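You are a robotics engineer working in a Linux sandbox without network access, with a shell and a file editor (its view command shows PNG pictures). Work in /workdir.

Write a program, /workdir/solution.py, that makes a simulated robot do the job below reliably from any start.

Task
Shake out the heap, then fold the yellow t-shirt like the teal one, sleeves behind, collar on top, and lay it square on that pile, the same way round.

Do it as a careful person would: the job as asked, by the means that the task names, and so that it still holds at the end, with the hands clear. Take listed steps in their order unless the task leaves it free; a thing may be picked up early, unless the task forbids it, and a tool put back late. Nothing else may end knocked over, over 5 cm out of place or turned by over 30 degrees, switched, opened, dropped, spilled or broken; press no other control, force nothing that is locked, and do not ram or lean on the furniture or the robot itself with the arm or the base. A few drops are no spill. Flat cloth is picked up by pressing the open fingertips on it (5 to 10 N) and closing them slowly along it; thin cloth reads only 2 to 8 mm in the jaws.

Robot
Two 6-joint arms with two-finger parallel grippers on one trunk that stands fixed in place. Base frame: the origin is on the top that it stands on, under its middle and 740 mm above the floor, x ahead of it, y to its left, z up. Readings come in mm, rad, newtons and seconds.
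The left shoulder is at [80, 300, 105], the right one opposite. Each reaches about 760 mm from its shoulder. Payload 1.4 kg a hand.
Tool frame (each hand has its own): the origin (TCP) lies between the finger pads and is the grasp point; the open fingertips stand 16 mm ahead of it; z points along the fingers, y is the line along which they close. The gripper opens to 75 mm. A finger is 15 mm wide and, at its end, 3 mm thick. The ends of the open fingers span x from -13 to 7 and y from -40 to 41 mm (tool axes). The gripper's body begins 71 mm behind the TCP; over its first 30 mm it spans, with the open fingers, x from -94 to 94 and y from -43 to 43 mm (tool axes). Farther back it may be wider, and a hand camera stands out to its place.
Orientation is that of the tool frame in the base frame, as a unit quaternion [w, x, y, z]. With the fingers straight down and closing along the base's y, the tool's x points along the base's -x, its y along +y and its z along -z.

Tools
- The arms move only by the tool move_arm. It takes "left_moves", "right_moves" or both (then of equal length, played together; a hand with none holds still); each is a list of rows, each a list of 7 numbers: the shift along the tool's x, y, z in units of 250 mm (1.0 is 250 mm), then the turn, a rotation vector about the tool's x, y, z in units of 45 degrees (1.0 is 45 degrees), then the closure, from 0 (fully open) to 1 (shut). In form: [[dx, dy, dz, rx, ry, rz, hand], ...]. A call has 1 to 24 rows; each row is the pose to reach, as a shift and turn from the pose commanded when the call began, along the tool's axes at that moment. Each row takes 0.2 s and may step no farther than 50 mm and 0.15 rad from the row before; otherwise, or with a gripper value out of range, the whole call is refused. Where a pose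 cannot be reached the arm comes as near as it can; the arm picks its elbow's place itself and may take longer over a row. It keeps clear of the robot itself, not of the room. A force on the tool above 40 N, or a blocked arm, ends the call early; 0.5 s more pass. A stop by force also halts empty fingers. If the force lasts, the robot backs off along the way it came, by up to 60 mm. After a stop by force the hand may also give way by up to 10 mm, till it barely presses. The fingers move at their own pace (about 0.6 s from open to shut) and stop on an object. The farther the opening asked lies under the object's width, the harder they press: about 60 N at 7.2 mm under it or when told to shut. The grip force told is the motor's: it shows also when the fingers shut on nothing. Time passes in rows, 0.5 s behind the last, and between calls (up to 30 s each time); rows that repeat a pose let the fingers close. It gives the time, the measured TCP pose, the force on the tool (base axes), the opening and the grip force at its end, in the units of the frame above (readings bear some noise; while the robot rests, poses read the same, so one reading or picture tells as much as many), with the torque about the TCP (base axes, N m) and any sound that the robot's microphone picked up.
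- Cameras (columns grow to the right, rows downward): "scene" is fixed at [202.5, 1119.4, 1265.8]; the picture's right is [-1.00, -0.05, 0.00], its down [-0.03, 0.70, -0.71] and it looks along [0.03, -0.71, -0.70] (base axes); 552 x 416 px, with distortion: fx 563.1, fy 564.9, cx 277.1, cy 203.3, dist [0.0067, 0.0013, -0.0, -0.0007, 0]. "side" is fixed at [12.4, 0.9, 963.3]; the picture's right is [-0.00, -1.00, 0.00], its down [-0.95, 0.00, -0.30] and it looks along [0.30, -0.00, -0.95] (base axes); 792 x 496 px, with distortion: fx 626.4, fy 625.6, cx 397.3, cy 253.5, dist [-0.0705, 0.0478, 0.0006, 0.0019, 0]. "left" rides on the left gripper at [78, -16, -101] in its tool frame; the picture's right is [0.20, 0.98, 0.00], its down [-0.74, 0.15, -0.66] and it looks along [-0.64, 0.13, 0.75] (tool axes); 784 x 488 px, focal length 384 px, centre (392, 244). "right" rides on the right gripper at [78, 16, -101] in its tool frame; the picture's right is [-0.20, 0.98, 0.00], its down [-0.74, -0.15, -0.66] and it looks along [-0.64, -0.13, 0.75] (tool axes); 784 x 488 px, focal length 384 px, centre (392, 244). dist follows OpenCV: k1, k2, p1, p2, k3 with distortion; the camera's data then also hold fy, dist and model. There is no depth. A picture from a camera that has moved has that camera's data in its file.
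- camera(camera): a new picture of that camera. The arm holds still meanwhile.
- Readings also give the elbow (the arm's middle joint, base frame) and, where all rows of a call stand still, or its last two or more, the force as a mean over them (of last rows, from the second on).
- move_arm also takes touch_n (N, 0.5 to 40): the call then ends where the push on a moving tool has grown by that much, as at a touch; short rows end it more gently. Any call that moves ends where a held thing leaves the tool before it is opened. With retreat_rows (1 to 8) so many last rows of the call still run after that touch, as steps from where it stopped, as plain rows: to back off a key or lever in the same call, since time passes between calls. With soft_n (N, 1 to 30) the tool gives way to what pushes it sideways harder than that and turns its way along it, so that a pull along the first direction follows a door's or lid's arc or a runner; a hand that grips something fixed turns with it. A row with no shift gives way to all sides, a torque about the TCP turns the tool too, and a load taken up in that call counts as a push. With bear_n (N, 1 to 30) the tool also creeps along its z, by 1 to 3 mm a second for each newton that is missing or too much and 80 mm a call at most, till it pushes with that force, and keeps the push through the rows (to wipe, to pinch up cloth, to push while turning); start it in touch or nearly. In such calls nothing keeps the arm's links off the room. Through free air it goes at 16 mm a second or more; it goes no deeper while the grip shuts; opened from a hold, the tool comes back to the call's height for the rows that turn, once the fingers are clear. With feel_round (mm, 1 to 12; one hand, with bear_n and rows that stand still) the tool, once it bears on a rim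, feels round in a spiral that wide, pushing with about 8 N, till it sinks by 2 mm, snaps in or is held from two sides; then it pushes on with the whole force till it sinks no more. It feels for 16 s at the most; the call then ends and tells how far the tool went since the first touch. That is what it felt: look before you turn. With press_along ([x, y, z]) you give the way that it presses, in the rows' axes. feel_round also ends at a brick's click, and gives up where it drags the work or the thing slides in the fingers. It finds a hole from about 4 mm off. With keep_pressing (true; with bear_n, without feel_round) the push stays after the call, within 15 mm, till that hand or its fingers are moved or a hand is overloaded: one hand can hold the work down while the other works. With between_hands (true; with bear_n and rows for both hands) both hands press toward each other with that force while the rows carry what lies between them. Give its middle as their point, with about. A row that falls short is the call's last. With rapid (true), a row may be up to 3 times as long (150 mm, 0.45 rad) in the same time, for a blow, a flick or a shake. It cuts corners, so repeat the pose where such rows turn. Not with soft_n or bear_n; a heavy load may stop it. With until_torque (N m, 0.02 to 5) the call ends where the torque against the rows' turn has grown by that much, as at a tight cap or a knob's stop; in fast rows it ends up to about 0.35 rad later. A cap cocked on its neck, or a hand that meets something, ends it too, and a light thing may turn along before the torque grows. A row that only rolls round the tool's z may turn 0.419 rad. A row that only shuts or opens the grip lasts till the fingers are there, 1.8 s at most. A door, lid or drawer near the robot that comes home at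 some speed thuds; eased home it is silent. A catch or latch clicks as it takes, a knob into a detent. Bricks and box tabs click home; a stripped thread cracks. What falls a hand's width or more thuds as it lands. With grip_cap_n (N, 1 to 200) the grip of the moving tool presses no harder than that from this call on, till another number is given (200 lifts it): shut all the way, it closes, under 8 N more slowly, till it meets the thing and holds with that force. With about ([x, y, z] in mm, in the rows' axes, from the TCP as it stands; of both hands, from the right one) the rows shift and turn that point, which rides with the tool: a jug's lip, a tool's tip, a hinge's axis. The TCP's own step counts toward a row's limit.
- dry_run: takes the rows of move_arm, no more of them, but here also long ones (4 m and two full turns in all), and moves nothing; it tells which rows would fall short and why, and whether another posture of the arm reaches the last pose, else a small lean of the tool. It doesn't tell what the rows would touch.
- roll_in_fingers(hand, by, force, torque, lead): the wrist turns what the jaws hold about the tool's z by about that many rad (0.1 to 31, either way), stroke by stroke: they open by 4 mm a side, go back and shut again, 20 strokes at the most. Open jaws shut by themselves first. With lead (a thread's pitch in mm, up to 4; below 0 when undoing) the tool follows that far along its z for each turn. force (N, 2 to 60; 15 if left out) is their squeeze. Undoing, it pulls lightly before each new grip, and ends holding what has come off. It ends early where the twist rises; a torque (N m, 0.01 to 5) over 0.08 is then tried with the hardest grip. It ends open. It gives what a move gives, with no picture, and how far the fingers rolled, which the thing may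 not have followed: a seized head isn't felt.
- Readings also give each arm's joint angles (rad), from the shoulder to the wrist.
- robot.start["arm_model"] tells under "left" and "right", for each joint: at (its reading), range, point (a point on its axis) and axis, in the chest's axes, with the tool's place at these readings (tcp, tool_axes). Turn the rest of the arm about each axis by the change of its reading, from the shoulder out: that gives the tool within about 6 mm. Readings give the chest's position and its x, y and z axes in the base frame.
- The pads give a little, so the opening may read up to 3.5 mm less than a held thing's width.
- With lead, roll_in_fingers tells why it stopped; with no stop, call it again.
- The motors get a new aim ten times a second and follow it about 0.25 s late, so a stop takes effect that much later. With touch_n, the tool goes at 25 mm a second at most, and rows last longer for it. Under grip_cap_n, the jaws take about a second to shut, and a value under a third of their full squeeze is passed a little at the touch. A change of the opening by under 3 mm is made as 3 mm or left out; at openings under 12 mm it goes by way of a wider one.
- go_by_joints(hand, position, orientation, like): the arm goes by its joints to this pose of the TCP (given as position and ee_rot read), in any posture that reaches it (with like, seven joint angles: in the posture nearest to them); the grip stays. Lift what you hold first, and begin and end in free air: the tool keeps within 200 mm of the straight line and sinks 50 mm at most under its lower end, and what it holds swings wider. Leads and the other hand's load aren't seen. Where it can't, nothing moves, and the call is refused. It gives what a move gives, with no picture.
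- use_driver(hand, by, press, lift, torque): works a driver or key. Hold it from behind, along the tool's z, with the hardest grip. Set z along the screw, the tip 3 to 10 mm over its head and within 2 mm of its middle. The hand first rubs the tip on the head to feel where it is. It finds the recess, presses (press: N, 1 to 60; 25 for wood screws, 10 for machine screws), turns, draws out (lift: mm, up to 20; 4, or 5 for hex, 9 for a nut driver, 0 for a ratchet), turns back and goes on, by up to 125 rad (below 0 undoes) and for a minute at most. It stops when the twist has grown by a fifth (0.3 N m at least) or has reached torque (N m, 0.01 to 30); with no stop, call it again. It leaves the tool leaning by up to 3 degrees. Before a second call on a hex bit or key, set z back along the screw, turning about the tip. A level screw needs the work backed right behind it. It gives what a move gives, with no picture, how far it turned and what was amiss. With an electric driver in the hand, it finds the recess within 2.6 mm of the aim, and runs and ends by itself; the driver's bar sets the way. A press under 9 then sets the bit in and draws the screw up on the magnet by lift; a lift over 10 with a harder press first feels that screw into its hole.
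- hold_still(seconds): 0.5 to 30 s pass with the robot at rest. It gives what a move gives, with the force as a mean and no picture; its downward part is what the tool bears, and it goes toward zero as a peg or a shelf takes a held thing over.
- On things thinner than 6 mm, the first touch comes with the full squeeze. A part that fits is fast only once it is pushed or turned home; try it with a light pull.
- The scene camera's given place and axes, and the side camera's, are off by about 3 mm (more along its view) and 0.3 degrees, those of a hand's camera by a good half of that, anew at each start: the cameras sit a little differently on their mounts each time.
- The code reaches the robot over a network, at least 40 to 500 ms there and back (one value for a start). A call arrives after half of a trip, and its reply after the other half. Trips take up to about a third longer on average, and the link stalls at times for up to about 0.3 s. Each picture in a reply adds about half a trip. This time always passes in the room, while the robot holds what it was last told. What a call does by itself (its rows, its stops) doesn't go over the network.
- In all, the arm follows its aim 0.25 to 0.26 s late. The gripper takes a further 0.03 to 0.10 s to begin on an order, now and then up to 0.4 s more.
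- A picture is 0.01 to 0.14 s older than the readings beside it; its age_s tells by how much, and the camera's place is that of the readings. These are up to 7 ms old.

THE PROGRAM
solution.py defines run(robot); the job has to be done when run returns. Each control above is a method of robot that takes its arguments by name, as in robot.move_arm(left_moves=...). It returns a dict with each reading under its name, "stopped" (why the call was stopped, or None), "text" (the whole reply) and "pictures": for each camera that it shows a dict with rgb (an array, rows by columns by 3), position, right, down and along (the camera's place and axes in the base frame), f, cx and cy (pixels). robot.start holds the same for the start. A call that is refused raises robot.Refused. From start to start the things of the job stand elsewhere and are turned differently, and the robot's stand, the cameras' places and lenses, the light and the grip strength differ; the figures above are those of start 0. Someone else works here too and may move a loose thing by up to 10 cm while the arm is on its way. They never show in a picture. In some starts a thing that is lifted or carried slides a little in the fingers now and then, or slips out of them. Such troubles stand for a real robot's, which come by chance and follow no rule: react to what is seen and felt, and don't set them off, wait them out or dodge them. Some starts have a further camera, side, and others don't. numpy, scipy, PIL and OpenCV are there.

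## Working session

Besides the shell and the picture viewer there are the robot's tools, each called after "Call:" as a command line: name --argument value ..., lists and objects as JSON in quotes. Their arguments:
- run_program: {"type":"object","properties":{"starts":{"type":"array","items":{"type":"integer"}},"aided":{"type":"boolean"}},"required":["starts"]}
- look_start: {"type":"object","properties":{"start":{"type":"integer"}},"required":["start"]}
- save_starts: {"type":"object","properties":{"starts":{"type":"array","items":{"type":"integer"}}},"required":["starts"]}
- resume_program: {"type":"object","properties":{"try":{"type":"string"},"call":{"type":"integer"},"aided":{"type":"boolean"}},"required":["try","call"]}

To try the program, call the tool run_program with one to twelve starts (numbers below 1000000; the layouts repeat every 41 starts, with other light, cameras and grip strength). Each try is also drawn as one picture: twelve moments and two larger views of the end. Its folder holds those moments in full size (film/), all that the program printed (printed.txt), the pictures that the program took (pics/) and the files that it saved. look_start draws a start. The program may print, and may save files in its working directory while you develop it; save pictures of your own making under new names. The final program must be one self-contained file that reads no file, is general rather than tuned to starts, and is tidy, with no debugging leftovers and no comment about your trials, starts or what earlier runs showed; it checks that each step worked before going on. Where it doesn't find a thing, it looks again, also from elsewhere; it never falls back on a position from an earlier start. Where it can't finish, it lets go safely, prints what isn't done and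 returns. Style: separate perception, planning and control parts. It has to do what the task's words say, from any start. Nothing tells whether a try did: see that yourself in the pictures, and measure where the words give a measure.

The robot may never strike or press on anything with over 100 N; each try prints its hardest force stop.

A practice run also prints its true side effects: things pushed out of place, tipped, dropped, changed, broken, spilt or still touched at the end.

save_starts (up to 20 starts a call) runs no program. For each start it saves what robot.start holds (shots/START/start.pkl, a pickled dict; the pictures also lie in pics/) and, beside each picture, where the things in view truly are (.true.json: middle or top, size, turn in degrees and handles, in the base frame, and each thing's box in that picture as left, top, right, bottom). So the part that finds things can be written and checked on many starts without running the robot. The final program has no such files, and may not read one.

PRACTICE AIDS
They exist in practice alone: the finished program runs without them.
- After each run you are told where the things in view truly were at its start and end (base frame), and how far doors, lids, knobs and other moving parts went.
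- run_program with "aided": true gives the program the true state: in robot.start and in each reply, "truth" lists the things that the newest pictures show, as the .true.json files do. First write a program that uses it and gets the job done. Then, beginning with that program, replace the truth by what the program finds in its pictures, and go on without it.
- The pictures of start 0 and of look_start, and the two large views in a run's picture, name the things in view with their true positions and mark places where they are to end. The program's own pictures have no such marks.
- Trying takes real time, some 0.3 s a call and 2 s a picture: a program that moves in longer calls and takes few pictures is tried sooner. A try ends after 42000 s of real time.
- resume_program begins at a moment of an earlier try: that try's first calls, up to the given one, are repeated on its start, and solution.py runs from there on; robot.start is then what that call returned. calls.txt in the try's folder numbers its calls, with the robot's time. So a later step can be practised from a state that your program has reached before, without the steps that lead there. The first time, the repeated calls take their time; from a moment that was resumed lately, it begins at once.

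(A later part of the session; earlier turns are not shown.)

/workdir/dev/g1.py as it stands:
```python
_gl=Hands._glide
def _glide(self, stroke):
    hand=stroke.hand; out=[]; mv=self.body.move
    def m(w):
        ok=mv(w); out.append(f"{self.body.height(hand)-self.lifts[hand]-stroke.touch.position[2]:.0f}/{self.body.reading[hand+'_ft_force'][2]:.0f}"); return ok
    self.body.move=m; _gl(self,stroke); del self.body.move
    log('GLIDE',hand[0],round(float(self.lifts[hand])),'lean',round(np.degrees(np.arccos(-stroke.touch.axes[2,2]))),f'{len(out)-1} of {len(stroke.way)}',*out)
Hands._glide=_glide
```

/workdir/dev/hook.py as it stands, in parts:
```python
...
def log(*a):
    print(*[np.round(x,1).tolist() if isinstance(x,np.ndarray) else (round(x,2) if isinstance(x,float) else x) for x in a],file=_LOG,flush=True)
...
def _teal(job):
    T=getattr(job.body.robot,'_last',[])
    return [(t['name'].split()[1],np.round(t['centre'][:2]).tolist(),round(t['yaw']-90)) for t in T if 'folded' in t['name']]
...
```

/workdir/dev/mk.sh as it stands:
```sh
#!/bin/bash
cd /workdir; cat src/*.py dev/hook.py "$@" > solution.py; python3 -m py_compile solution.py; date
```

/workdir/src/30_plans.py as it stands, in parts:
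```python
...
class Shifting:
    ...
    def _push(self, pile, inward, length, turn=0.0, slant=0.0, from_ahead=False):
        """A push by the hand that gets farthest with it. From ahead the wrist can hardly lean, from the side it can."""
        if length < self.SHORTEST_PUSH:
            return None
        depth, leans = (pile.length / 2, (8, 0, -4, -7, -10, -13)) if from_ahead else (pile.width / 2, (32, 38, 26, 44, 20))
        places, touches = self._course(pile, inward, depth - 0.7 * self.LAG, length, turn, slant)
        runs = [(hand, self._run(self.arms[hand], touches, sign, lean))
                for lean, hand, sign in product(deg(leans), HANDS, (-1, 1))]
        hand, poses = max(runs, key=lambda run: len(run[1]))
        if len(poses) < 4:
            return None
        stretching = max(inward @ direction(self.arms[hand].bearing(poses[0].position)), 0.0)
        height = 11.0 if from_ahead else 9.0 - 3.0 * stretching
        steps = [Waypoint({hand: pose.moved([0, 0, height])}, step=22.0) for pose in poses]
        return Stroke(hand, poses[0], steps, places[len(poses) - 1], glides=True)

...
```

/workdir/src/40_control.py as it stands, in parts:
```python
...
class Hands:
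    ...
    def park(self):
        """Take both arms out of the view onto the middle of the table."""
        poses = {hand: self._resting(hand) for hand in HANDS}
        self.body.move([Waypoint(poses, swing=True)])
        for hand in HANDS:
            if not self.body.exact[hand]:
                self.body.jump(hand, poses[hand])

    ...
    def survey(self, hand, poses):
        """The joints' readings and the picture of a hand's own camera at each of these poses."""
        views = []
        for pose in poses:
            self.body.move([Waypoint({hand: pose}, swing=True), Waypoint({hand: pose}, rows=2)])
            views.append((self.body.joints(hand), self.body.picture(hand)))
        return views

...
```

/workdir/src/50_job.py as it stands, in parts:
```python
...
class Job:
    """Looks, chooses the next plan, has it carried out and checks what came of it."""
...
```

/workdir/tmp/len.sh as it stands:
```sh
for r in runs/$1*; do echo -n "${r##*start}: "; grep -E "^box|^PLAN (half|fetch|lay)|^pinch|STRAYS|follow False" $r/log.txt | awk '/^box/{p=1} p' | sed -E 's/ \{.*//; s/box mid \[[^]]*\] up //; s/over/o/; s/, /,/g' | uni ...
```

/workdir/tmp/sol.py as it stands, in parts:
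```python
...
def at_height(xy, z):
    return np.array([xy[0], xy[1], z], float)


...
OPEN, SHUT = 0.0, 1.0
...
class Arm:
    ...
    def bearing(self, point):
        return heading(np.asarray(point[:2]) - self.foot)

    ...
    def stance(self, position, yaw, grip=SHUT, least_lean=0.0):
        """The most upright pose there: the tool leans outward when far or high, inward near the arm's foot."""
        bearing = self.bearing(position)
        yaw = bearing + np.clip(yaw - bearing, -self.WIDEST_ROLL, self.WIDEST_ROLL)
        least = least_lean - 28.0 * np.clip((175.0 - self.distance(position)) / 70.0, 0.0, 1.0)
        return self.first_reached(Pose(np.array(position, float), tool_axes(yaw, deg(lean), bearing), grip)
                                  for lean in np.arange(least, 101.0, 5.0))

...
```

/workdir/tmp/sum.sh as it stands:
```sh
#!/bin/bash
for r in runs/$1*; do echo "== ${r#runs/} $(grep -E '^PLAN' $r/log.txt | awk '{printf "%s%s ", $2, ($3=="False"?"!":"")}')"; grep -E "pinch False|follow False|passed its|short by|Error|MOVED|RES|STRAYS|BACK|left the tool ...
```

Call:
run_program --starts '[168,172,173,175,178,180,181,186,187,188,189,197]' --aided true

```text
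start 168: the program ran to its end; ended at 222 s after 114 calls; force stops 0; side effects: none; picture: runs/063_start168/film.png
truly, at the start (base frame, mm): yellow t-shirt middle [327.0, -239.0, 32.0], its own corners (two of the hem, then the upper outer ends) [[406.0, -235.0, 1.0], [334.0, -244.0, 1.0], [278.0, -141.0, 1.0], [382.0, -316.0, 1.0]], the middle of its top edge [243.0, -217.0, 5.0], 21% lying open; folded teal t-shirt middle [299.0, 368.0, 31.0], turned 82.0 degrees; folded red t-shirt middle [301.0, 370.0, 10.0], turned 79.0 degrees
truly, at the end (base frame, mm): yellow t-shirt middle [327.0, -239.0, 32.0], its own corners (two of the hem, then the upper outer ends) [[406.0, -235.0, 1.0], [334.0, -244.0, 1.0], [278.0, -141.0, 1.0], [382.0, -316.0, 1.0]], the middle of its top edge [243.0, -217.0, 5.0], 21% lying open; folded teal t-shirt middle [309.0, 363.0, 31.0], turned 85.0 degrees; folded red t-shirt middle [306.0, 356.0, 10.0], turned 83.0 degrees
The yellow t-shirt lies folded on the pile.

start 172: the program ran to its end; ended at 260 s after 129 calls; force stops 0; side effects: none; picture: runs/063_start172/film.png
truly, at the start (base frame, mm): yellow t-shirt middle [333.0, -221.0, 32.0], its own corners (two of the hem, then the upper outer ends) [[254.0, -225.0, 1.0], [326.0, -216.0, 1.0], [382.0, -319.0, 1.0], [278.0, -144.0, 1.0]], the middle of its top edge [417.0, -243.0, 5.0], 20% lying open; folded teal t-shirt middle [300.0, 417.0, 31.0], turned 68.0 degrees; folded red t-shirt middle [301.0, 409.0, 10.0], turned 66.0 degrees
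truly, at the end (base frame, mm): yellow t-shirt middle [333.0, -221.0, 32.0], its own corners (two of the hem, then the upper outer ends) [[254.0, -225.0, 1.0], [326.0, -216.0, 1.0], [382.0, -319.0, 1.0], [278.0, -144.0, 1.0]], the middle of its top edge [417.0, -243.0, 5.0], 20% lying open; folded teal t-shirt middle [297.0, 416.0, 31.0], turned 67.0 degrees; folded red t-shirt middle [295.0, 401.0, 10.0], turned 67.0 degrees
The yellow t-shirt lies folded on the pile.

start 173: the program ran to its end; ended at 251 s after 122 calls; force stops 0; side effects: none; picture: runs/063_start173/film.png
truly, at the start (base frame, mm): yellow t-shirt middle [333.0, -221.0, 32.0], its own corners (two of the hem, then the upper outer ends) [[254.0, -225.0, 1.0], [326.0, -216.0, 1.0], [382.0, -319.0, 1.0], [278.0, -144.0, 1.0]], the middle of its top edge [417.0, -243.0, 5.0], 20% lying open; folded teal t-shirt middle [284.0, 352.0, 31.0], turned 119.0 degrees; folded red t-shirt middle [288.0, 353.0, 10.0], turned 117.0 degrees
truly, at the end (base frame, mm): yellow t-shirt middle [333.0, -221.0, 32.0], its own corners (two of the hem, then the upper outer ends) [[254.0, -225.0, 1.0], [326.0, -216.0, 1.0], [382.0, -319.0, 1.0], [278.0, -144.0, 1.0]], the middle of its top edge [417.0, -243.0, 5.0], 20% lying open; folded teal t-shirt middle [286.0, 346.0, 31.0], turned 120.0 degrees; folded red t-shirt middle [290.0, 347.0, 10.0], turned 117.0 degrees
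The yellow t-shirt lies folded on the pile.

start 175: the program ran to its end; ended at 228 s after 124 calls; force stops 0; side effects: none; picture: runs/063_start175/film.png
truly, at the start (base frame, mm): yellow t-shirt middle [327.0, -239.0, 32.0], its own corners (two of the hem, then the upper outer ends) [[406.0, -235.0, 1.0], [334.0, -244.0, 1.0], [278.0, -141.0, 1.0], [382.0, -316.0, 1.0]], the middle of its top edge [243.0, -217.0, 5.0], 21% lying open; folded teal t-shirt middle [283.0, 356.0, 31.0], turned 108.0 degrees; folded red t-shirt middle [285.0, 350.0, 10.0], turned 106.0 degrees
truly, at the end (base frame, mm): yellow t-shirt middle [327.0, -239.0, 32.0], its own corners (two of the hem, then the upper outer ends) [[406.0, -235.0, 1.0], [334.0, -244.0, 1.0], [278.0, -141.0, 1.0], [382.0, -316.0, 1.0]], the middle of its top edge [243.0, -217.0, 5.0], 21% lying open; folded teal t-shirt middle [290.0, 349.0, 31.0], turned 113.0 degrees; folded red t-shirt middle [296.0, 345.0, 10.0], turned 111.0 degrees
The yellow t-shirt lies folded on the pile.

start 178: the program ran to its end; ended at 278 s after 152 calls; force stops 0; side effects: none; picture: runs/063_start178/film.png
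truly, at the start (base frame, mm): yellow t-shirt middle [333.0, -121.0, 32.0], its own corners (two of the hem, then the upper outer ends) [[254.0, -125.0, 1.0], [326.0, -116.0, 1.0], [382.0, -219.0, 1.0], [278.0, -44.0, 1.0]], the middle of its top edge [417.0, -143.0, 5.0], 20% lying open; folded red t-shirt middle [191.0, 536.0, 10.0], turned 73.0 degrees; folded teal t-shirt middle [189.0, 538.0, 31.0], turned 76.0 degrees
truly, at the end (base frame, mm): yellow t-shirt middle [333.0, -121.0, 32.0], its own corners (two of the hem, then the upper outer ends) [[254.0, -125.0, 1.0], [326.0, -116.0, 1.0], [382.0, -219.0, 1.0], [278.0, -44.0, 1.0]], the middle of its top edge [417.0, -143.0, 5.0], 20% lying open; folded teal t-shirt middle [194.0, 549.0, 31.0], turned 82.0 degrees; folded red t-shirt middle [191.0, 547.0, 10.0], turned 79.0 degrees; iron cord middle [-226.0, 650.0, 176.0]; linen press cord middle [-246.0, 508.0, 134.0]
The yellow t-shirt lies folded on the pile.

start 180: the program ran to its end; ended at 206 s after 111 calls; force stops 0; side effects: none; picture: runs/063_start180/film.png
truly, at the start (base frame, mm): yellow t-shirt middle [327.0, -239.0, 32.0], its own corners (two of the hem, then the upper outer ends) [[406.0, -235.0, 1.0], [334.0, -244.0, 1.0], [278.0, -141.0, 1.0], [382.0, -316.0, 1.0]], the middle of its top edge [243.0, -217.0, 5.0], 21% lying open; folded teal t-shirt middle [340.0, 322.0, 31.0], turned 70.0 degrees; folded red t-shirt middle [341.0, 315.0, 10.0], turned 67.0 degrees
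truly, at the end (base frame, mm): yellow t-shirt middle [327.0, -239.0, 32.0], its own corners (two of the hem, then the upper outer ends) [[406.0, -235.0, 1.0], [334.0, -244.0, 1.0], [278.0, -141.0, 1.0], [382.0, -316.0, 1.0]], the middle of its top edge [243.0, -217.0, 5.0], 21% lying open; folded teal t-shirt middle [344.0, 324.0, 31.0], turned 78.0 degrees; folded red t-shirt middle [344.0, 320.0, 10.0], turned 77.0 degrees
The yellow t-shirt lies folded on the pile.

start 181: the program ran to its end; ended at 269 s after 152 calls; force stops 0; side effects: none; picture: runs/063_start181/film.png
truly, at the start (base frame, mm): yellow t-shirt middle [333.0, -121.0, 32.0], its own corners (two of the hem, then the upper outer ends) [[254.0, -125.0, 1.0], [326.0, -116.0, 1.0], [382.0, -219.0, 1.0], [278.0, -44.0, 1.0]], the middle of its top edge [417.0, -143.0, 5.0], 20% lying open; folded red t-shirt middle [214.0, 533.0, 10.0], turned 67.0 degrees; folded teal t-shirt middle [213.0, 540.0, 31.0], turned 70.0 degrees
truly, at the end (base frame, mm): yellow t-shirt middle [333.0, -121.0, 32.0], its own corners (two of the hem, then the upper outer ends) [[254.0, -125.0, 1.0], [326.0, -116.0, 1.0], [382.0, -219.0, 1.0], [278.0, -44.0, 1.0]], the middle of its top edge [417.0, -143.0, 5.0], 20% lying open; folded teal t-shirt middle [225.0, 555.0, 31.0], turned 74.0 degrees; folded red t-shirt middle [222.0, 548.0, 10.0], turned 71.0 degrees
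The yellow t-shirt lies folded on the pile.

start 186: the program ran to its end; ended at 281 s after 123 calls; force stops 0; side effects: none; picture: runs/063_start186/film.png
truly, at the start (base frame, mm): yellow t-shirt middle [327.0, -239.0, 32.0], its own corners (two of the hem, then the upper outer ends) [[406.0, -235.0, 1.0], [334.0, -244.0, 1.0], [278.0, -141.0, 1.0], [382.0, -316.0, 1.0]], the middle of its top edge [243.0, -217.0, 5.0], 21% lying open; folded teal t-shirt middle [337.0, 322.0, 31.0], turned 117.0 degrees; folded red t-shirt middle [340.0, 322.0, 10.0], turned 114.0 degrees
truly, at the end (base frame, mm): yellow t-shirt middle [327.0, -239.0, 32.0], its own corners (two of the hem, then the upper outer ends) [[406.0, -235.0, 1.0], [334.0, -244.0, 1.0], [278.0, -141.0, 1.0], [382.0, -316.0, 1.0]], the middle of its top edge [243.0, -217.0, 5.0], 21% lying open; folded teal t-shirt middle [338.0, 319.0, 31.0], turned 105.0 degrees; folded red t-shirt middle [338.0, 305.0, 10.0], turned 101.0 degrees
The yellow t-shirt lies folded on the pile.

start 187: the program ran to its end; ended at 327 s after 169 calls; force stops 0; side effects: none; picture: runs/063_start187/film.png
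truly, at the start (base frame, mm): yellow t-shirt middle [327.0, -139.0, 32.0], its own corners (two of the hem, then the upper outer ends) [[406.0, -135.0, 1.0], [334.0, -144.0, 1.0], [278.0, -41.0, 1.0], [382.0, -216.0, 1.0]], the middle of its top edge [243.0, -117.0, 5.0], 21% lying open; folded red t-shirt middle [246.0, 563.0, 10.0], turned 68.0 degrees; folded teal t-shirt middle [244.0, 570.0, 31.0], turned 70.0 degrees
truly, at the end (base frame, mm): yellow t-shirt middle [327.0, -139.0, 32.0], its own corners (two of the hem, then the upper outer ends) [[406.0, -135.0, 1.0], [334.0, -144.0, 1.0], [278.0, -41.0, 1.0], [382.0, -216.0, 1.0]], the middle of its top edge [243.0, -117.0, 5.0], 21% lying open; folded teal t-shirt middle [247.0, 565.0, 31.0], turned 77.0 degrees; folded red t-shirt middle [244.0, 561.0, 10.0], turned 74.0 degrees
The yellow t-shirt lies folded on the pile.

start 188: the program ran to its end; ended at 218 s after 116 calls; force stops 0; side effects: none; picture: runs/063_start188/film.png
truly, at the start (base frame, mm): yellow t-shirt middle [333.0, -221.0, 32.0], its own corners (two of the hem, then the upper outer ends) [[254.0, -225.0, 1.0], [326.0, -216.0, 1.0], [382.0, -319.0, 1.0], [278.0, -144.0, 1.0]], the middle of its top edge [417.0, -243.0, 5.0], 20% lying open; folded teal t-shirt middle [284.0, 406.0, 31.0], turned 65.0 degrees; folded red t-shirt middle [286.0, 397.0, 10.0], turned 62.0 degrees
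truly, at the end (base frame, mm): yellow t-shirt middle [333.0, -221.0, 32.0], its own corners (two of the hem, then the upper outer ends) [[254.0, -225.0, 1.0], [326.0, -216.0, 1.0], [382.0, -319.0, 1.0], [278.0, -144.0, 1.0]], the middle of its top edge [417.0, -243.0, 5.0], 20% lying open; folded teal t-shirt middle [307.0, 396.0, 31.0], turned 70.0 degrees; folded red t-shirt middle [305.0, 388.0, 10.0], turned 68.0 degrees
The yellow t-shirt lies folded on the pile.

start 189: the program ran to its end; ended at 194 s after 98 calls; force stops 0; side effects: none; picture: runs/063_start189/film.png
truly, at the start (base frame, mm): yellow t-shirt middle [333.0, -221.0, 32.0], its own corners (two of the hem, then the upper outer ends) [[254.0, -225.0, 1.0], [326.0, -216.0, 1.0], [382.0, -319.0, 1.0], [278.0, -144.0, 1.0]], the middle of its top edge [417.0, -243.0, 5.0], 20% lying open; folded teal t-shirt middle [260.0, 313.0, 31.0], turned 97.0 degrees; folded red t-shirt middle [260.0, 306.0, 10.0], turned 94.0 degrees
truly, at the end (base frame, mm): yellow t-shirt middle [333.0, -221.0, 32.0], its own corners (two of the hem, then the upper outer ends) [[254.0, -225.0, 1.0], [326.0, -216.0, 1.0], [382.0, -319.0, 1.0], [278.0, -144.0, 1.0]], the middle of its top edge [417.0, -243.0, 5.0], 20% lying open; folded teal t-shirt middle [263.0, 313.0, 31.0], turned 103.0 degrees; folded red t-shirt middle [263.0, 300.0, 10.0], turned 102.0 degrees
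The yellow t-shirt lies folded on the pile.

start 197: the program ran to its end; ended at 314 s after 147 calls; force stops 0; side effects: none; picture: runs/063_start197/film.png
truly, at the start (base frame, mm): yellow t-shirt middle [327.0, -139.0, 32.0], its own corners (two of the hem, then the upper outer ends) [[406.0, -135.0, 1.0], [334.0, -144.0, 1.0], [278.0, -41.0, 1.0], [382.0, -216.0, 1.0]], the middle of its top edge [243.0, -117.0, 5.0], 21% lying open; folded red t-shirt middle [205.0, 560.0, 10.0], turned 91.0 degrees; folded teal t-shirt middle [205.0, 565.0, 31.0], turned 93.0 degrees
truly, at the end (base frame, mm): yellow t-shirt middle [327.0, -139.0, 32.0], its own corners (two of the hem, then the upper outer ends) [[406.0, -135.0, 1.0], [334.0, -144.0, 1.0], [278.0, -41.0, 1.0], [382.0, -216.0, 1.0]], the middle of its top edge [243.0, -117.0, 5.0], 21% lying open; folded teal t-shirt middle [206.0, 568.0, 31.0], turned 100.0 degrees; folded red t-shirt middle [201.0, 555.0, 10.0], turned 98.0 degrees
The yellow t-shirt lies folded on the pile.
```

```bash
cd /workdir && for s in 168 172 186 187 188 189; do echo "== $s"; grep -E "GLIDE|TRUE \[\(" runs/063_start$s/log.txt | tail -n +2 | uniq | sed "s/[][',()]//g;s/\.0//g" | cut -c1-120 | paste - - | head -7; done; grep -hE "passed its|out of reach" runs/063*/log.txt | cut -c1-200
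cat > dev/v4.py <<'E'
def _final(job):
    if job.home is not None:
        a=job.body.arms['left']; q=np.minimum(job.pile.middle,(400,520)); job.hands.survey('left',[a.stance(at_height(q,165.0),a.bearing(q),OPEN)]); log('TRUE',_teal(job)); job.hands.park()
_do=Job.do
def _d(job):
    _do(job); _final(job)
Job.do=_d
E
dev/mk.sh dev/v4.py dev/g1.py && EXEC="Job.spread=lambda s:None; Job.fold=lambda s:True; Box.distances=lambda *a:np.array(-1.); Job.find_pile=lambda s,*a: Box(np.array([397.,160]),-AHEAD,229,189)" python3 dev/fake.py 19 058_start123 124 | grep -v "^#" | head -30 | cut -c1-200
```

```text
== 168
GLIDE r -3 lean 32 6 of 8 4/-1 13/-1 9/0 13/-0 15/1 17/1 17/6	TRUE teal 370 221 1 red 368 217 -2
GLIDE r -3 lean 38 6 of 6 4/-1 13/-1 10/1 13/2 15/1 17/1 13/2	TRUE teal 357 272 3 red 353 266 1
GLIDE l 2 lean 0 5 of 5 15/-0 3/0 10/1 12/0 11/0 19/-1	TRUE teal 303 268 5 red 298 261 2
GLIDE l 5 lean 32 7 of 7 7/-1 9/0 9/1 12/1 14/3 15/5 15/8 9/0	TRUE teal 309 363 -5 red 306 356 -7
== 172
GLIDE r -3 lean 32 6 of 8 3/-1 15/-1 9/0 13/1 16/3 18/2 17/2	TRUE teal 368 219 1 red 370 213 -2
GLIDE r -3 lean 38 6 of 6 4/0 15/-0 10/-0 13/0 16/2 19/2 17/3	TRUE teal 356 271 4 red 355 264 1
GLIDE l -1 lean 0 6 of 6 11/-2 5/0 11/1 11/1 12/1 11/-0 18/-1	TRUE teal 286 267 5 red 285 259 2
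GLIDE l 2 lean 32 8 of 8 3/-1 9/-1 9/1 13/2 15/4 15/7 14/10 15/9 7/-0	TRUE teal 319 402 -21 red 317 388 -20
GLIDE l -1 lean 8 4 of 4 11/-0 5/1 10/0 10/0 20/-1	TRUE teal 297 416 -23 red 295 401 -23
== 186
GLIDE r -4 lean 32 5 of 7 5/-1 14/-1 10/0 14/1 17/2 16/4	TRUE teal 383 221 1 red 382 212 0
GLIDE r -3 lean 38 6 of 6 4/-1 14/-1 10/0 12/1 15/0 18/2 12/0	TRUE teal 379 280 0 red 378 273 -1
GLIDE l 0 lean 0 5 of 5 13/1 3/1 9/1 11/1 14/0 21/-0	TRUE teal 344 282 -2 red 343 277 -4
GLIDE l 1 lean 32 4 of 5 6/-2 7/0 9/-1 18/2 16/0	TRUE teal 345 297 4 red 343 287 0
GLIDE l 1 lean 32 4 of 4 5/-1 7/1 9/0 18/1 18/-0	TRUE teal 338 319 15 red 338 305 11
== 187
GLIDE r -5 lean 32 6 of 8 2/-1 16/1 10/0 13/1 16/2 18/4 18/6	TRUE teal 371 220 0 red 370 216 -3
GLIDE r -4 lean 38 6 of 6 3/-1 15/-2 11/-0 14/1 16/2 18/2 16/3	TRUE teal 360 271 3 red 358 264 0
GLIDE l -1 lean 0 7 of 7 15/-0 3/0 8/1 10/-0 12/1 12/0 12/-0 19/-0	TRUE teal 265 265 5 red 262 257 2
GLIDE l 2 lean 32 8 of 8 4/-1 9/-1 9/0 12/3 14/6 16/6 16/10 16/10 6/0	TRUE teal 268 404 -7 red 266 402 -11
GLIDE l 2 lean 32 8 of 8 6/-2 9/-1 9/1 11/2 13/3 14/4 15/6 15/6 6/-1	TRUE teal 293 549 -15 red 291 545 -18
GLIDE l 0 lean 8 5 of 5 14/-1 4/0 7/-0 10/0 11/0 20/-0	TRUE teal 247 565 -13 red 244 561 -16
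== 188
GLIDE r -4 lean 32 6 of 8 5/0 12/-1 9/-0 12/1 15/2 17/3 17/2	TRUE teal 366 215 1 red 366 210 -1
GLIDE r -3 lean 32 6 of 6 4/-0 13/-2 10/-0 13/-0 15/1 19/2 18/3	TRUE teal 351 270 3 red 351 263 0
GLIDE l -4 lean 0 6 of 6 13/-1 3/1 11/0 11/1 12/1 11/1 18/-0	TRUE teal 271 267 4 red 268 259 1
GLIDE l 0 lean 32 8 of 8 5/-1 9/-0 9/0 12/2 14/5 14/6 14/8 14/8 6/-0	TRUE teal 307 396 -20 red 305 388 -22
== 189
GLIDE r 3 lean 32 8 of 8 11/-1 9/-2 8/-1 3/3 3/1 6/-0 16/0 19/2 19/1	TRUE teal 369 258 2 red 367 249 1
GLIDE l -1 lean 0 7 of 7 13/-2 3/1 9/1 11/-0 11/0 12/1 12/1 19/-0	TRUE teal 270 257 1 red 269 249 0
GLIDE l 2 lean 32 5 of 5 4/-0 10/-1 9/2 12/0 14/1 16/1	TRUE teal 263 313 13 red 263 300 12
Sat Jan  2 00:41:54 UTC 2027Traceback (most recent call last):
  File "/workdir/dev/fake.py", line 47, in <module>
    solution.run(Fake(n,*sys.argv[2:])); print(open('log.txt').read() if os.path.exists('log.txt') else '')
    ~~~~~~~~~~~~^^^^^^^^^^^^^^^^^^^^^^^
  File "/workdir/solution.py", line 1775, in run
    try: _run(Spy(robot))
         ~~~~^^^^^^^^^^^^
  File "/workdir/solution.py", line 1716, in run
    job.do()
    ~~~~~~^^
  File "/workdir/solution.py", line 1814, in _d
    _do(job); _final(job)
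    ~~~^^^^^
  File "/workdir/solution.py", line 1496, in do
    self.clear_pile()
    ~~~~~~~~~~~~~~~^^
  File "/workdir/solution.py", line 1704, in clear_pile
    plan = self.spreading.take_off(cloth, self.pile)
  File "/workdir/solution.py", line 851, in take_off
    grasp = arm.grasp(point, direction(arm.bearing(point) + np.pi / 2), floor=PILE_HEIGHT * (beyond[best] < 0))
                                                                                             ~~~~~~^^^^^^
IndexError: too many indices for array: array is 0-dimensional, but 1 were indexed
```

```bash
cd /workdir && sed -i 's/height = 11.0 if from_ahead/height = 13.0 if from_ahead/' src/30_plans.py && dev/mk.sh dev/v4.py dev/g1.py && EXEC="Job.spread=lambda s:None; Job.fold=lambda s:True; Box.distances=lambda s,p:-1+0*np.asarray(p)[...,0]; Job.find_pile=lambda s,*a: Box(np.array([397.,160]),-AHEAD,229,189)" python3 dev/fake.py 19 058_start123 124 | grep -v "^#" | head -30 | cut -c1-200
```

```text
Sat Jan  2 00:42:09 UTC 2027
Not done: the yellow t-shirt doesn't lie neatly on the pile (the attempts are used up).
LOOK
LOOK
box mid [298.0, -50.0] up 0 L 216 W 177 over 3 [175, 175, 175, 176, 178]
PLAN lay True {'left': ([198.0, 27.0], -102, 28), 'right': ([202.0, -127.0], 102, 28)}
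feel True {'l': -15.1, 'r': -12.4}
pinch True [4, 4]
follow True [4, 4]
LOOK
TRUE [('red', [218.0, 528.0], 19), ('teal', [216.0, 532.0], 22)]
PLAN pat
LOOK
TRUE [('red', [218.0, 528.0], 19), ('teal', [216.0, 532.0], 22)]
box mid [290.0, -54.0] up -180 L 205 W 169 over 6 [170, 169, 168, 168, 168]
RES False
LOOK
TRUE [('red', [218.0, 528.0], 19), ('teal', [216.0, 532.0], 22)]
PLAN take off True {'left': ([292.0, -52.0], -57, 0)}
feel True {'l': -18.9}
pinch True [4]
follow True [4]
LOOK
TRUE [('red', [218.0, 528.0], 19), ('teal', [216.0, 532.0], 22)]
PLAN take off True {'left': ([292.0, -52.0], -57, 0)}
feel True {'l': -18.9}
pinch True [4]
follow True [4]
LOOK
TRUE [('red', [218.0, 528.0], 19), ('teal', [216.0, 532.0], 22)]
PLAN take off True {'left': ([292.0, -52.0], -57, 0)}
```

Call:
run_program --starts '[141,142,143,144,145,146,147,148,149,150,151,152]' --aided true

```text
start 141: the program ran to its end; ended at 576 s after 269 calls; force stops 0; side effects: none; picture: runs/064_start141/film.png
truly, at the start (base frame, mm): yellow t-shirt middle [333.0, -121.0, 32.0], its own corners (two of the hem, then the upper outer ends) [[254.0, -125.0, 1.0], [326.0, -116.0, 1.0], [382.0, -219.0, 1.0], [278.0, -44.0, 1.0]], the middle of its top edge [417.0, -143.0, 5.0], 20% lying open; folded red t-shirt middle [222.0, 562.0, 10.0], turned 77.0 degrees
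truly, at the end (base frame, mm): yellow t-shirt middle [251.0, 552.0, 55.0], its own corners (two of the hem, then the upper outer ends) [[180.0, 499.0, 48.0], [164.0, 653.0, 50.0], [208.0, 577.0, 60.0], [191.0, 501.0, 66.0]], the middle of its top edge [128.0, 552.0, 43.0], 30% lying open; folded red t-shirt middle [238.0, 554.0, 10.0], turned 82.0 degrees; linen press cord middle [-246.0, 508.0, 134.0]
The yellow t-shirt lies folded on the pile.

start 142: the program ran to its end; ended at 476 s after 232 calls; force stops 0; side effects: none; picture: runs/064_start142/film.png
truly, at the start (base frame, mm): yellow t-shirt middle [333.0, -121.0, 32.0], its own corners (two of the hem, then the upper outer ends) [[254.0, -125.0, 1.0], [326.0, -116.0, 1.0], [382.0, -219.0, 1.0], [278.0, -44.0, 1.0]], the middle of its top edge [417.0, -143.0, 5.0], 20% lying open; folded red t-shirt middle [218.0, 528.0, 10.0], turned 109.0 degrees; folded teal t-shirt middle [216.0, 532.0, 31.0], turned 112.0 degrees
truly, at the end (base frame, mm): yellow t-shirt middle [243.0, 540.0, 56.0], its own corners (two of the hem, then the upper outer ends) [[178.0, 444.0, 47.0], [136.0, 567.0, 52.0], [242.0, 538.0, 59.0], [253.0, 534.0, 47.0]], the middle of its top edge [154.0, 471.0, 43.0], 26% lying open; folded teal t-shirt middle [228.0, 535.0, 31.0], turned 117.0 degrees; folded red t-shirt middle [235.0, 529.0, 10.0], turned 113.0 degrees; linen press cord middle [-246.0, 508.0, 134.0]
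The yellow t-shirt lies folded on the pile.

start 143: the program crashed; ended at 482 s after 214 calls; force stops 0; side effects: child pile was pushed out of place; picture: runs/064_start143/film.png
truly, at the start (base frame, mm): yellow t-shirt middle [333.0, -121.0, 32.0], its own corners (two of the hem, then the upper outer ends) [[254.0, -125.0, 1.0], [326.0, -116.0, 1.0], [382.0, -219.0, 1.0], [278.0, -44.0, 1.0]], the middle of its top edge [417.0, -143.0, 5.0], 20% lying open; folded red t-shirt middle [247.0, 498.0, 10.0], turned 67.0 degrees; folded teal t-shirt middle [245.0, 505.0, 31.0], turned 70.0 degrees
truly, at the end (base frame, mm): yellow t-shirt middle [282.0, 269.0, 56.0], its own corners (two of the hem, then the upper outer ends) [[188.0, 209.0, 47.0], [185.0, 328.0, 45.0], [243.0, 262.0, 70.0], [242.0, 254.0, 66.0]], the middle of its top edge [168.0, 263.0, 43.0], 28% lying open; folded red t-shirt middle [278.0, 259.0, 10.0], turned 91.0 degrees; folded teal t-shirt middle [278.0, 267.0, 31.0], turned 92.0 degrees
solution.py:1822: RuntimeWarning: invalid value encountered in arccos
  log('GLIDE',hand[0],round(float(self.lifts[hand])),'lean',round(np.degrees(np.arccos(-stroke.touch.axes[2,2]))),f'{len(out)-1} of {len(stroke.way)}',*out)
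Traceback (most recent call last):
  File "solution.py", line 1775, in run
    try: _run(Spy(robot))
         ~~~~^^^^^^^^^^^^
  File "solution.py", line 1716, in run
    job.do()
    ~~~~~~^^
  File "solution.py", line 1814, in _d
    _do(job); _final(job)
    ~~~^^^^^
  File "solution.py", line 1500, in do
    if not self.return_pile():
           ~~~~~~~~~~~~~~~~^^
  File "solution.py", line 1755, in g
    out=f(self,*a,**k); after(self,out,*a); return out
  File "solution.py", line 1695, in return_pile
    self.shift_pile(self.shifting.push, self.home, 16.0)
    ~~~~~~~~~~~~~~~^^^^^^^^^^^^^^^^^^^^^^^^^^^^^^^^^^^^^
  File "solution.py", line 1689, in shift_pile
    self.hands.stroke(stroke)
    ~~~~~~~~~~~~~~~~~^^^^^^^^
  File "solution.py", line 1425, in stroke
    self._glide(stroke)
    ~~~~~~~~~~~^^^^^^^^
  File "solution.py", line 1822, in _glide
    log('GLIDE',hand[0],round(float(self.lifts[hand])),'lean',round(np.degrees(np.arccos(-stroke.touch.axes[2,2]))),f'{len(out)-1} of {len(stroke.way)}',*out)
                                                              ~~~~~^^^^^^^^^^^^^^^^^^^^^^^^^^^^^^^^^^^^^^^^^^^^^^^^
ValueError: cannot convert float NaN to integer

start 144: the program ran to its end; ended at 536 s after 251 calls; force stops 0; side effects: none; picture: runs/064_start144/film.png
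truly, at the start (base frame, mm): yellow t-shirt middle [327.0, -239.0, 32.0], its own corners (two of the hem, then the upper outer ends) [[406.0, -235.0, 1.0], [334.0, -244.0, 1.0], [278.0, -141.0, 1.0], [382.0, -316.0, 1.0]], the middle of its top edge [243.0, -217.0, 5.0], 21% lying open; folded teal t-shirt middle [287.0, 423.0, 31.0], turned 71.0 degrees; folded red t-shirt middle [289.0, 417.0, 10.0], turned 69.0 degrees
truly, at the end (base frame, mm): yellow t-shirt middle [294.0, 396.0, 56.0], its own corners (two of the hem, then the upper outer ends) [[220.0, 361.0, 43.0], [232.0, 500.0, 46.0], [265.0, 413.0, 71.0], [219.0, 380.0, 58.0]], the middle of its top edge [170.0, 424.0, 44.0], 29% lying open; folded teal t-shirt middle [286.0, 401.0, 31.0], turned 76.0 degrees; folded red t-shirt middle [285.0, 394.0, 10.0], turned 74.0 degrees
The yellow t-shirt lies folded on the pile.

start 145: the program ran to its end; ended at 489 s after 229 calls; force stops 0; side effects: none; picture: runs/064_start145/film.png
truly, at the start (base frame, mm): yellow t-shirt middle [327.0, -239.0, 32.0], its own corners (two of the hem, then the upper outer ends) [[406.0, -235.0, 1.0], [334.0, -244.0, 1.0], [278.0, -141.0, 1.0], [382.0, -316.0, 1.0]], the middle of its top edge [243.0, -217.0, 5.0], 21% lying open; folded teal t-shirt middle [337.0, 322.0, 31.0], turned 117.0 degrees; folded red t-shirt middle [340.0, 322.0, 10.0], turned 114.0 degrees
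truly, at the end (base frame, mm): yellow t-shirt middle [332.0, 320.0, 57.0], its own corners (two of the hem, then the upper outer ends) [[240.0, 249.0, 49.0], [256.0, 364.0, 50.0], [311.0, 332.0, 63.0], [278.0, 329.0, 57.0]], the middle of its top edge [212.0, 307.0, 43.0], 27% lying open; folded teal t-shirt middle [323.0, 318.0, 31.0], turned 94.0 degrees; folded red t-shirt middle [336.0, 307.0, 10.0], turned 92.0 degrees
The yellow t-shirt lies folded on the pile.

start 146: the program crashed; ended at 437 s after 197 calls; force stops 0; side effects: child pile was pushed out of place; picture: runs/064_start146/film.png
truly, at the start (base frame, mm): yellow t-shirt middle [327.0, -139.0, 32.0], its own corners (two of the hem, then the upper outer ends) [[406.0, -135.0, 1.0], [334.0, -144.0, 1.0], [278.0, -41.0, 1.0], [382.0, -216.0, 1.0]], the middle of its top edge [243.0, -117.0, 5.0], 21% lying open; folded red t-shirt middle [246.0, 563.0, 10.0], turned 68.0 degrees; folded teal t-shirt middle [244.0, 570.0, 31.0], turned 70.0 degrees
truly, at the end (base frame, mm): yellow t-shirt middle [275.0, 266.0, 56.0], its own corners (two of the hem, then the upper outer ends) [[193.0, 205.0, 46.0], [186.0, 336.0, 47.0], [255.0, 248.0, 75.0], [221.0, 274.0, 61.0]], the middle of its top edge [158.0, 277.0, 43.0], 29% lying open; folded red t-shirt middle [263.0, 261.0, 10.0], turned 86.0 degrees; folded teal t-shirt middle [263.0, 270.0, 31.0], turned 87.0 degrees
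solution.py:1822: RuntimeWarning: invalid value encountered in arccos
  log('GLIDE',hand[0],round(float(self.lifts[hand])),'lean',round(np.degrees(np.arccos(-stroke.touch.axes[2,2]))),f'{len(out)-1} of {len(stroke.way)}',*out)
Traceback (most recent call last):
  File "solution.py", line 1775, in run
    try: _run(Spy(robot))
         ~~~~^^^^^^^^^^^^
  File "solution.py", line 1716, in run
    job.do()
    ~~~~~~^^
  File "solution.py", line 1814, in _d
    _do(job); _final(job)
    ~~~^^^^^
  File "solution.py", line 1500, in do
    if not self.return_pile():
           ~~~~~~~~~~~~~~~~^^
  File "solution.py", line 1755, in g
    out=f(self,*a,**k); after(self,out,*a); return out
  File "solution.py", line 1695, in return_pile
    self.shift_pile(self.shifting.push, self.home, 16.0)
    ~~~~~~~~~~~~~~~^^^^^^^^^^^^^^^^^^^^^^^^^^^^^^^^^^^^^
  File "solution.py", line 1689, in shift_pile
    self.hands.stroke(stroke)
    ~~~~~~~~~~~~~~~~~^^^^^^^^
  File "solution.py", line 1425, in stroke
    self._glide(stroke)
    ~~~~~~~~~~~^^^^^^^^
  File "solution.py", line 1822, in _glide
    log('GLIDE',hand[0],round(float(self.lifts[hand])),'lean',round(np.degrees(np.arccos(-stroke.touch.axes[2,2]))),f'{len(out)-1} of {len(stroke.way)}',*out)
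                                                              ~~~~~^^^^^^^^^^^^^^^^^^^^^^^^^^^^^^^^^^^^^^^^^^^^^^^^
ValueError: cannot convert float NaN to integer

start 147: the program ran to its end; ended at 508 s after 250 calls; force stops 0; side effects: none; picture: runs/064_start147/film.png
truly, at the start (base frame, mm): yellow t-shirt middle [333.0, -221.0, 32.0], its own corners (two of the hem, then the upper outer ends) [[254.0, -225.0, 1.0], [326.0, -216.0, 1.0], [382.0, -319.0, 1.0], [278.0, -144.0, 1.0]], the middle of its top edge [417.0, -243.0, 5.0], 20% lying open; folded teal t-shirt middle [284.0, 406.0, 31.0], turned 65.0 degrees; folded red t-shirt middle [286.0, 397.0, 10.0], turned 62.0 degrees
truly, at the end (base frame, mm): yellow t-shirt middle [302.0, 406.0, 55.0], its own corners (two of the hem, then the upper outer ends) [[191.0, 369.0, 43.0], [237.0, 470.0, 44.0], [285.0, 418.0, 68.0], [268.0, 430.0, 58.0]], the middle of its top edge [189.0, 443.0, 43.0], 28% lying open; folded teal t-shirt middle [294.0, 413.0, 31.0], turned 68.0 degrees; folded red t-shirt middle [291.0, 399.0, 10.0], turned 67.0 degrees
The yellow t-shirt lies folded on the pile.

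start 148: the program ran to its end; ended at 902 s after 401 calls; force stops 0; side effects: none; picture: runs/064_start148/film.png
truly, at the start (base frame, mm): yellow t-shirt middle [333.0, -221.0, 32.0], its own corners (two of the hem, then the upper outer ends) [[254.0, -225.0, 1.0], [326.0, -216.0, 1.0], [382.0, -319.0, 1.0], [278.0, -144.0, 1.0]], the middle of its top edge [417.0, -243.0, 5.0], 20% lying open; folded teal t-shirt middle [260.0, 313.0, 31.0], turned 97.0 degrees; folded red t-shirt middle [260.0, 306.0, 10.0], turned 94.0 degrees
truly, at the end (base frame, mm): yellow t-shirt middle [313.0, -20.0, 6.0], its own corners (two of the hem, then the upper outer ends) [[528.0, -192.0, 9.0], [525.0, 130.0, 10.0], [180.0, 149.0, 21.0], [192.0, -242.0, 21.0]], the middle of its top edge [247.0, 5.0, 6.0], 80% lying open; folded teal t-shirt middle [282.0, 328.0, 31.0], turned 96.0 degrees; folded red t-shirt middle [278.0, 307.0, 10.0], turned 97.0 degrees
Not done: the yellow t-shirt is not shaken out (the shirt doesn't come to lie flat).

start 149: the program ran to its end; ended at 477 s after 221 calls; force stops 0; side effects: none; picture: runs/064_start149/film.png
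truly, at the start (base frame, mm): yellow t-shirt middle [333.0, -221.0, 32.0], its own corners (two of the hem, then the upper outer ends) [[254.0, -225.0, 1.0], [326.0, -216.0, 1.0], [382.0, -319.0, 1.0], [278.0, -144.0, 1.0]], the middle of its top edge [417.0, -243.0, 5.0], 20% lying open; folded teal t-shirt middle [335.0, 362.0, 31.0], turned 101.0 degrees; folded red t-shirt middle [336.0, 353.0, 10.0], turned 99.0 degrees
truly, at the end (base frame, mm): yellow t-shirt middle [348.0, 348.0, 55.0], its own corners (two of the hem, then the upper outer ends) [[287.0, 258.0, 46.0], [237.0, 380.0, 45.0], [345.0, 335.0, 62.0], [301.0, 340.0, 53.0]], the middle of its top edge [239.0, 299.0, 42.0], 29% lying open; folded teal t-shirt middle [341.0, 353.0, 31.0], turned 106.0 degrees; folded red t-shirt middle [344.0, 342.0, 10.0], turned 104.0 degrees
The yellow t-shirt lies folded on the pile.

start 150: the program ran to its end; ended at 628 s after 244 calls; force stops 0; side effects: none; picture: runs/064_start150/film.png
truly, at the start (base frame, mm): yellow t-shirt middle [333.0, -221.0, 32.0], its own corners (two of the hem, then the upper outer ends) [[254.0, -225.0, 1.0], [326.0, -216.0, 1.0], [382.0, -319.0, 1.0], [278.0, -144.0, 1.0]], the middle of its top edge [417.0, -243.0, 5.0], 20% lying open; folded teal t-shirt middle [333.0, 407.0, 31.0], turned 116.0 degrees; folded red t-shirt middle [337.0, 407.0, 10.0], turned 113.0 degrees
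truly, at the end (base frame, mm): yellow t-shirt middle [352.0, 409.0, 56.0], its own corners (two of the hem, then the upper outer ends) [[302.0, 307.0, 54.0], [256.0, 439.0, 49.0], [346.0, 399.0, 63.0], [326.0, 417.0, 60.0]], the middle of its top edge [247.0, 361.0, 43.0], 28% lying open; folded teal t-shirt middle [343.0, 404.0, 31.0], turned 118.0 degrees; folded red t-shirt middle [348.0, 396.0, 10.0], turned 115.0 degrees
The yellow t-shirt lies folded on the pile.

start 151: the program ran to its end; ended at 529 s after 236 calls; force stops 0; side effects: none; picture: runs/064_start151/film.png
truly, at the start (base frame, mm): yellow t-shirt middle [327.0, -239.0, 32.0], its own corners (two of the hem, then the upper outer ends) [[406.0, -235.0, 1.0], [334.0, -244.0, 1.0], [278.0, -141.0, 1.0], [382.0, -316.0, 1.0]], the middle of its top edge [243.0, -217.0, 5.0], 21% lying open; folded teal t-shirt middle [349.0, 468.0, 31.0], turned 105.0 degrees; folded red t-shirt middle [350.0, 459.0, 10.0], turned 102.0 degrees
truly, at the end (base frame, mm): yellow t-shirt middle [356.0, 473.0, 56.0], its own corners (two of the hem, then the upper outer ends) [[292.0, 382.0, 46.0], [266.0, 475.0, 55.0], [349.0, 426.0, 71.0], [304.0, 459.0, 65.0]], the middle of its top edge [249.0, 427.0, 42.0], 27% lying open; folded teal t-shirt middle [352.0, 474.0, 31.0], turned 113.0 degrees; folded red t-shirt middle [354.0, 463.0, 10.0], turned 110.0 degrees
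The yellow t-shirt lies folded on the pile.

start 152: the program ran to its end; ended at 636 s after 310 calls; force stops 0; side effects: none; picture: runs/064_start152/film.png
truly, at the start (base frame, mm): yellow t-shirt middle [333.0, -121.0, 32.0], its own corners (two of the hem, then the upper outer ends) [[254.0, -125.0, 1.0], [326.0, -116.0, 1.0], [382.0, -219.0, 1.0], [278.0, -44.0, 1.0]], the middle of its top edge [417.0, -143.0, 5.0], 20% lying open; folded teal t-shirt middle [224.0, 482.0, 31.0], turned 103.0 degrees; folded red t-shirt middle [225.0, 472.0, 10.0], turned 100.0 degrees
truly, at the end (base frame, mm): yellow t-shirt middle [224.0, 495.0, 56.0], its own corners (two of the hem, then the upper outer ends) [[155.0, 407.0, 46.0], [115.0, 542.0, 49.0], [165.0, 486.0, 57.0], [198.0, 485.0, 56.0]], the middle of its top edge [118.0, 444.0, 43.0], 29% lying open; folded teal t-shirt middle [222.0, 492.0, 31.0], turned 105.0 degrees; folded red t-shirt middle [225.0, 470.0, 10.0], turned 99.0 degrees; linen press plug middle [-172.0, 600.0, 220.0], turned -90.0 degrees; iron cord middle [-226.0, 650.0, 176.0]; linen press cord middle [-246.0, 508.0, 134.0]
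The yellow t-shirt lies folded on the pile.
```

```bash
cd /workdir && sed -i 's/np.arccos(-stroke.touch.axes\[2,2\])/np.arccos(min(1,-stroke.touch.axes[2,2]))/' dev/g1.py; bash tmp/sum.sh 064 170 8 | sed 's/BACK \(True\|False\).*/BACK \1/'; bash tmp/len.sh 064 | cut -c1-520 | sed 's/STRAYS.*//'
```

```text
== 064_start141 drag ends ends hem corner sleeve corner sleeve half fetch lay pat 
STRAYS 11.89 pile (386, 164, 2) edges [5.0, 12.0, -2.0, -0.0]
RES True
BACK True
== 064_start142 drag ends hem corner sleeve corner sleeve half fetch lay pat 
STRAYS 16.86 pile (394, 160, 0) edges [-10.0, -2.0, -0.0, 12.0]
RES True
BACK True
== 064_start143 drag ends ends hem corner sleeve corner sleeve half fetch lay pat 
STRAYS 8.16 pile (391, 154, 3) edges [5.0, 1.0, 9.0, 5.0]
RES True
ValueError: cannot convert float NaN to integer
== 064_start144 drag ends ends hem corner sleeve corner sleeve half fetch lay pat 
STRAYS 14.0 pile (387, 157, 3) edges [11.0, 2.0, 2.0, 7.0]
RES True
BACK True
== 064_start145 drag ends ends hem corner sleeve corner sleeve half fetch lay pat 
STRAYS 10.02 pile (388, 172, 3) edges [7.0, 0.0, 5.0, 8.0]
RES True
BACK True
== 064_start146 drag ends ends hem corner sleeve corner sleeve half fetch lay pat 
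STRAYS 15.8 pile (386, 159, 2) edges [3.0, 11.0, 0.0, 2.0]
RES True
ValueError: cannot convert float NaN to integer
== 064_start147 drag ends ends hem corner sleeve corner sleeve half fetch lay pat 
STRAYS 10.76 pile (388, 156, 3) edges [5.0, 5.0, 4.0, 8.0]
RES True
BACK True
== 064_start148 drag ends ends ends hem corner sleeve corner sleeve half fetch lay pat take drag drag ends ends ends drag ends ends ends drag ends hem drag ends ends ends 
STRAYS 25.18 pile (381, 158, 5) edges [-7.0, 10.0, -9.0, 20.0]
RES False
pinch False [0.0]
== 064_start149 drag ends ends hem corner sleeve corner sleeve half fetch lay pat 
STRAYS 19.54 pile (386, 170, 0) edges [16.0, 7.0, 10.0, 5.0]
RES True
BACK True
== 064_start150 drag ends ends hem hem corner sleeve corner sleeve half fetch lay pat 
STRAYS 6.92 pile (386, 170, 5) edges [3.0, 3.0, 4.0, 5.0]
RES True
BACK True
== 064_start151 drag ends ends hem corner sleeve corner sleeve half fetch lay pat 
STRAYS 15.15 pile (385, 173, 3) edges [11.0, -6.0, 10.0, 10.0]
RES True
BACK True
== 064_start152 drag ends ends ends drag ends hem corner sleeve corner sleeve half fetch lay pat 
STRAYS 15.27 pile (383, 168, 0) edges [12.0, 4.0, 10.0, 0.0]
RES True
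BACK True
141: 3 421x196 o 3 [176,192,200,193,186];half; [3.7,5.8];4 206x196 o 5 [204,196,192,184,180];fetch; [3.5];0 218x189 o 4 [196,189,185,179,172];lay; [5.7,7.2];-174 237x201 o 5 [198,202,198,196,188];
142: 0 425x174 o 4 [169,172,175,172,174];half; [4.7,3.7];0 208x178 o 2 [179,178,178,178,176];fetch; [4.0];6 213x173 o 4 [170,170,173,174,170];6 213x174 o 4 [170,170,173,175,171];lay; [6.5,6.8];-172 219x175 o 7 [171,170,175,182,176];
143: 0 416x181 o 3 [174,180,183,178,176];half; [3.5,3.2];0 204x182 o 3 [184,183,180,176,170];fetch; [3.8];0 210x177 o 1 [178,177,177,174,170];0 210x177 o 1 [178,177,177,175,171];lay; [6.8,6.2];-175 225x185 o 8 [181,183,185,189,191];
144: 0 416x178 o 1 [164,172,178,178,178];half; [3.6,4.0];0 216x178 o 3 [180,178,178,176,163];fetch; [3.6];0 220x177 o 3 [175,176,177,174,161];0 220x177 o 3 [175,176,177,174,162];lay; [6.8,7.6];-174 238x184 o 4 [178,182,187,184,172];
145: 0 427x177 o 2 [168,175,179,174,174];half; [4.0,3.6];-0 209x178 o 4 [181,179,175,175,169];fetch; [4.5];4 222x175 o 4 [174,173,176,174,167];lay; [6.1,7.0];-176 230x181 o 7 [180,178,181,188,178];
146: 0 430x177 o 3 [174,178,178,174,171];half; [3.5,3.5];4 213x177 o 2 [179,177,176,173,167];fetch; [4.8];3 220x174 o 3 [176,174,174,171,166];4 221x175 o 3 [176,174,175,172,167];lay; [6.4,6.1];-173 232x198 o 3 [182,190,198,201,181];
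147: 1 425x185 o 3 [181,186,188,181,177];half; [3.4,3.4];4 207x187 o 2 [189,187,188,184,178];fetch; [4.9];0 223x182 o 3 [182,182,182,181,173];0 223x182 o 3 [184,182,182,181,173];lay; [6.5,7.2];-173 230x186 o 3 [182,184,188,187,177];
148: 0 423x172 o 3 [167,172,172,171,169];half; [2.6,4.3];0 208x173 o 2 [172,169,172,174,171];fetch; [4.3];-1 211x171 o 2 [169,168,171,169,165];-2 210x171 o 2 [169,168,171,170,166];lay; [7.0,6.1];-168 231x178 o 7 [169,173,179,183,176];
149: 2 415x180 o 2 [169,178,182,179,180];half; [3.9,4.9];1 209x184 o 4 [187,185,184,182,180];fetch; [4.7];3 219x181 o 3 [183,179,181,179,177];3 219x180 o 3 [183,179,181,179,177];lay; [6.2,7.3];-177 235x192 o 4 [180,185,190,196,182];
150: 0 423x177 o 2 [175,177,177,175,178];half; [4.3,4.3];1 207x181 o 4 [185,181,179,178,173];fetch; [5.1];1 214x177 o 3 [178,176,177,176,170];1 215x177 o 2 [178,176,178,177,171];lay; [6.2,6.5];-172 229x188 o 4 [186,185,191,184,182];
151: -0 423x161 o 4 [156,159,159,159,159];half; [3.8,4.7];-1 203x162 o 2 [163,161,162,162,159];fetch; [6.7];0 208x159 o 2 [157,159,160,160,155];0 208x159 o 2 [157,158,159,161,155];lay; [7.8,6.8];-175 230x173 o 4 [161,169,174,178,159];
152: 3 422x178 o 2 [174,179,179,175,174];half; [3.6,4.5];5 202x176 o 2 [180,176,175,174,170];fetch; [4.3];3 216x173 o 2 [172,173,172,171,166];3 216x172 o 2 [172,173,172,171,166];lay; [5.9,6.3];-178 231x193 o 4 [182,186,194,197,181];
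```

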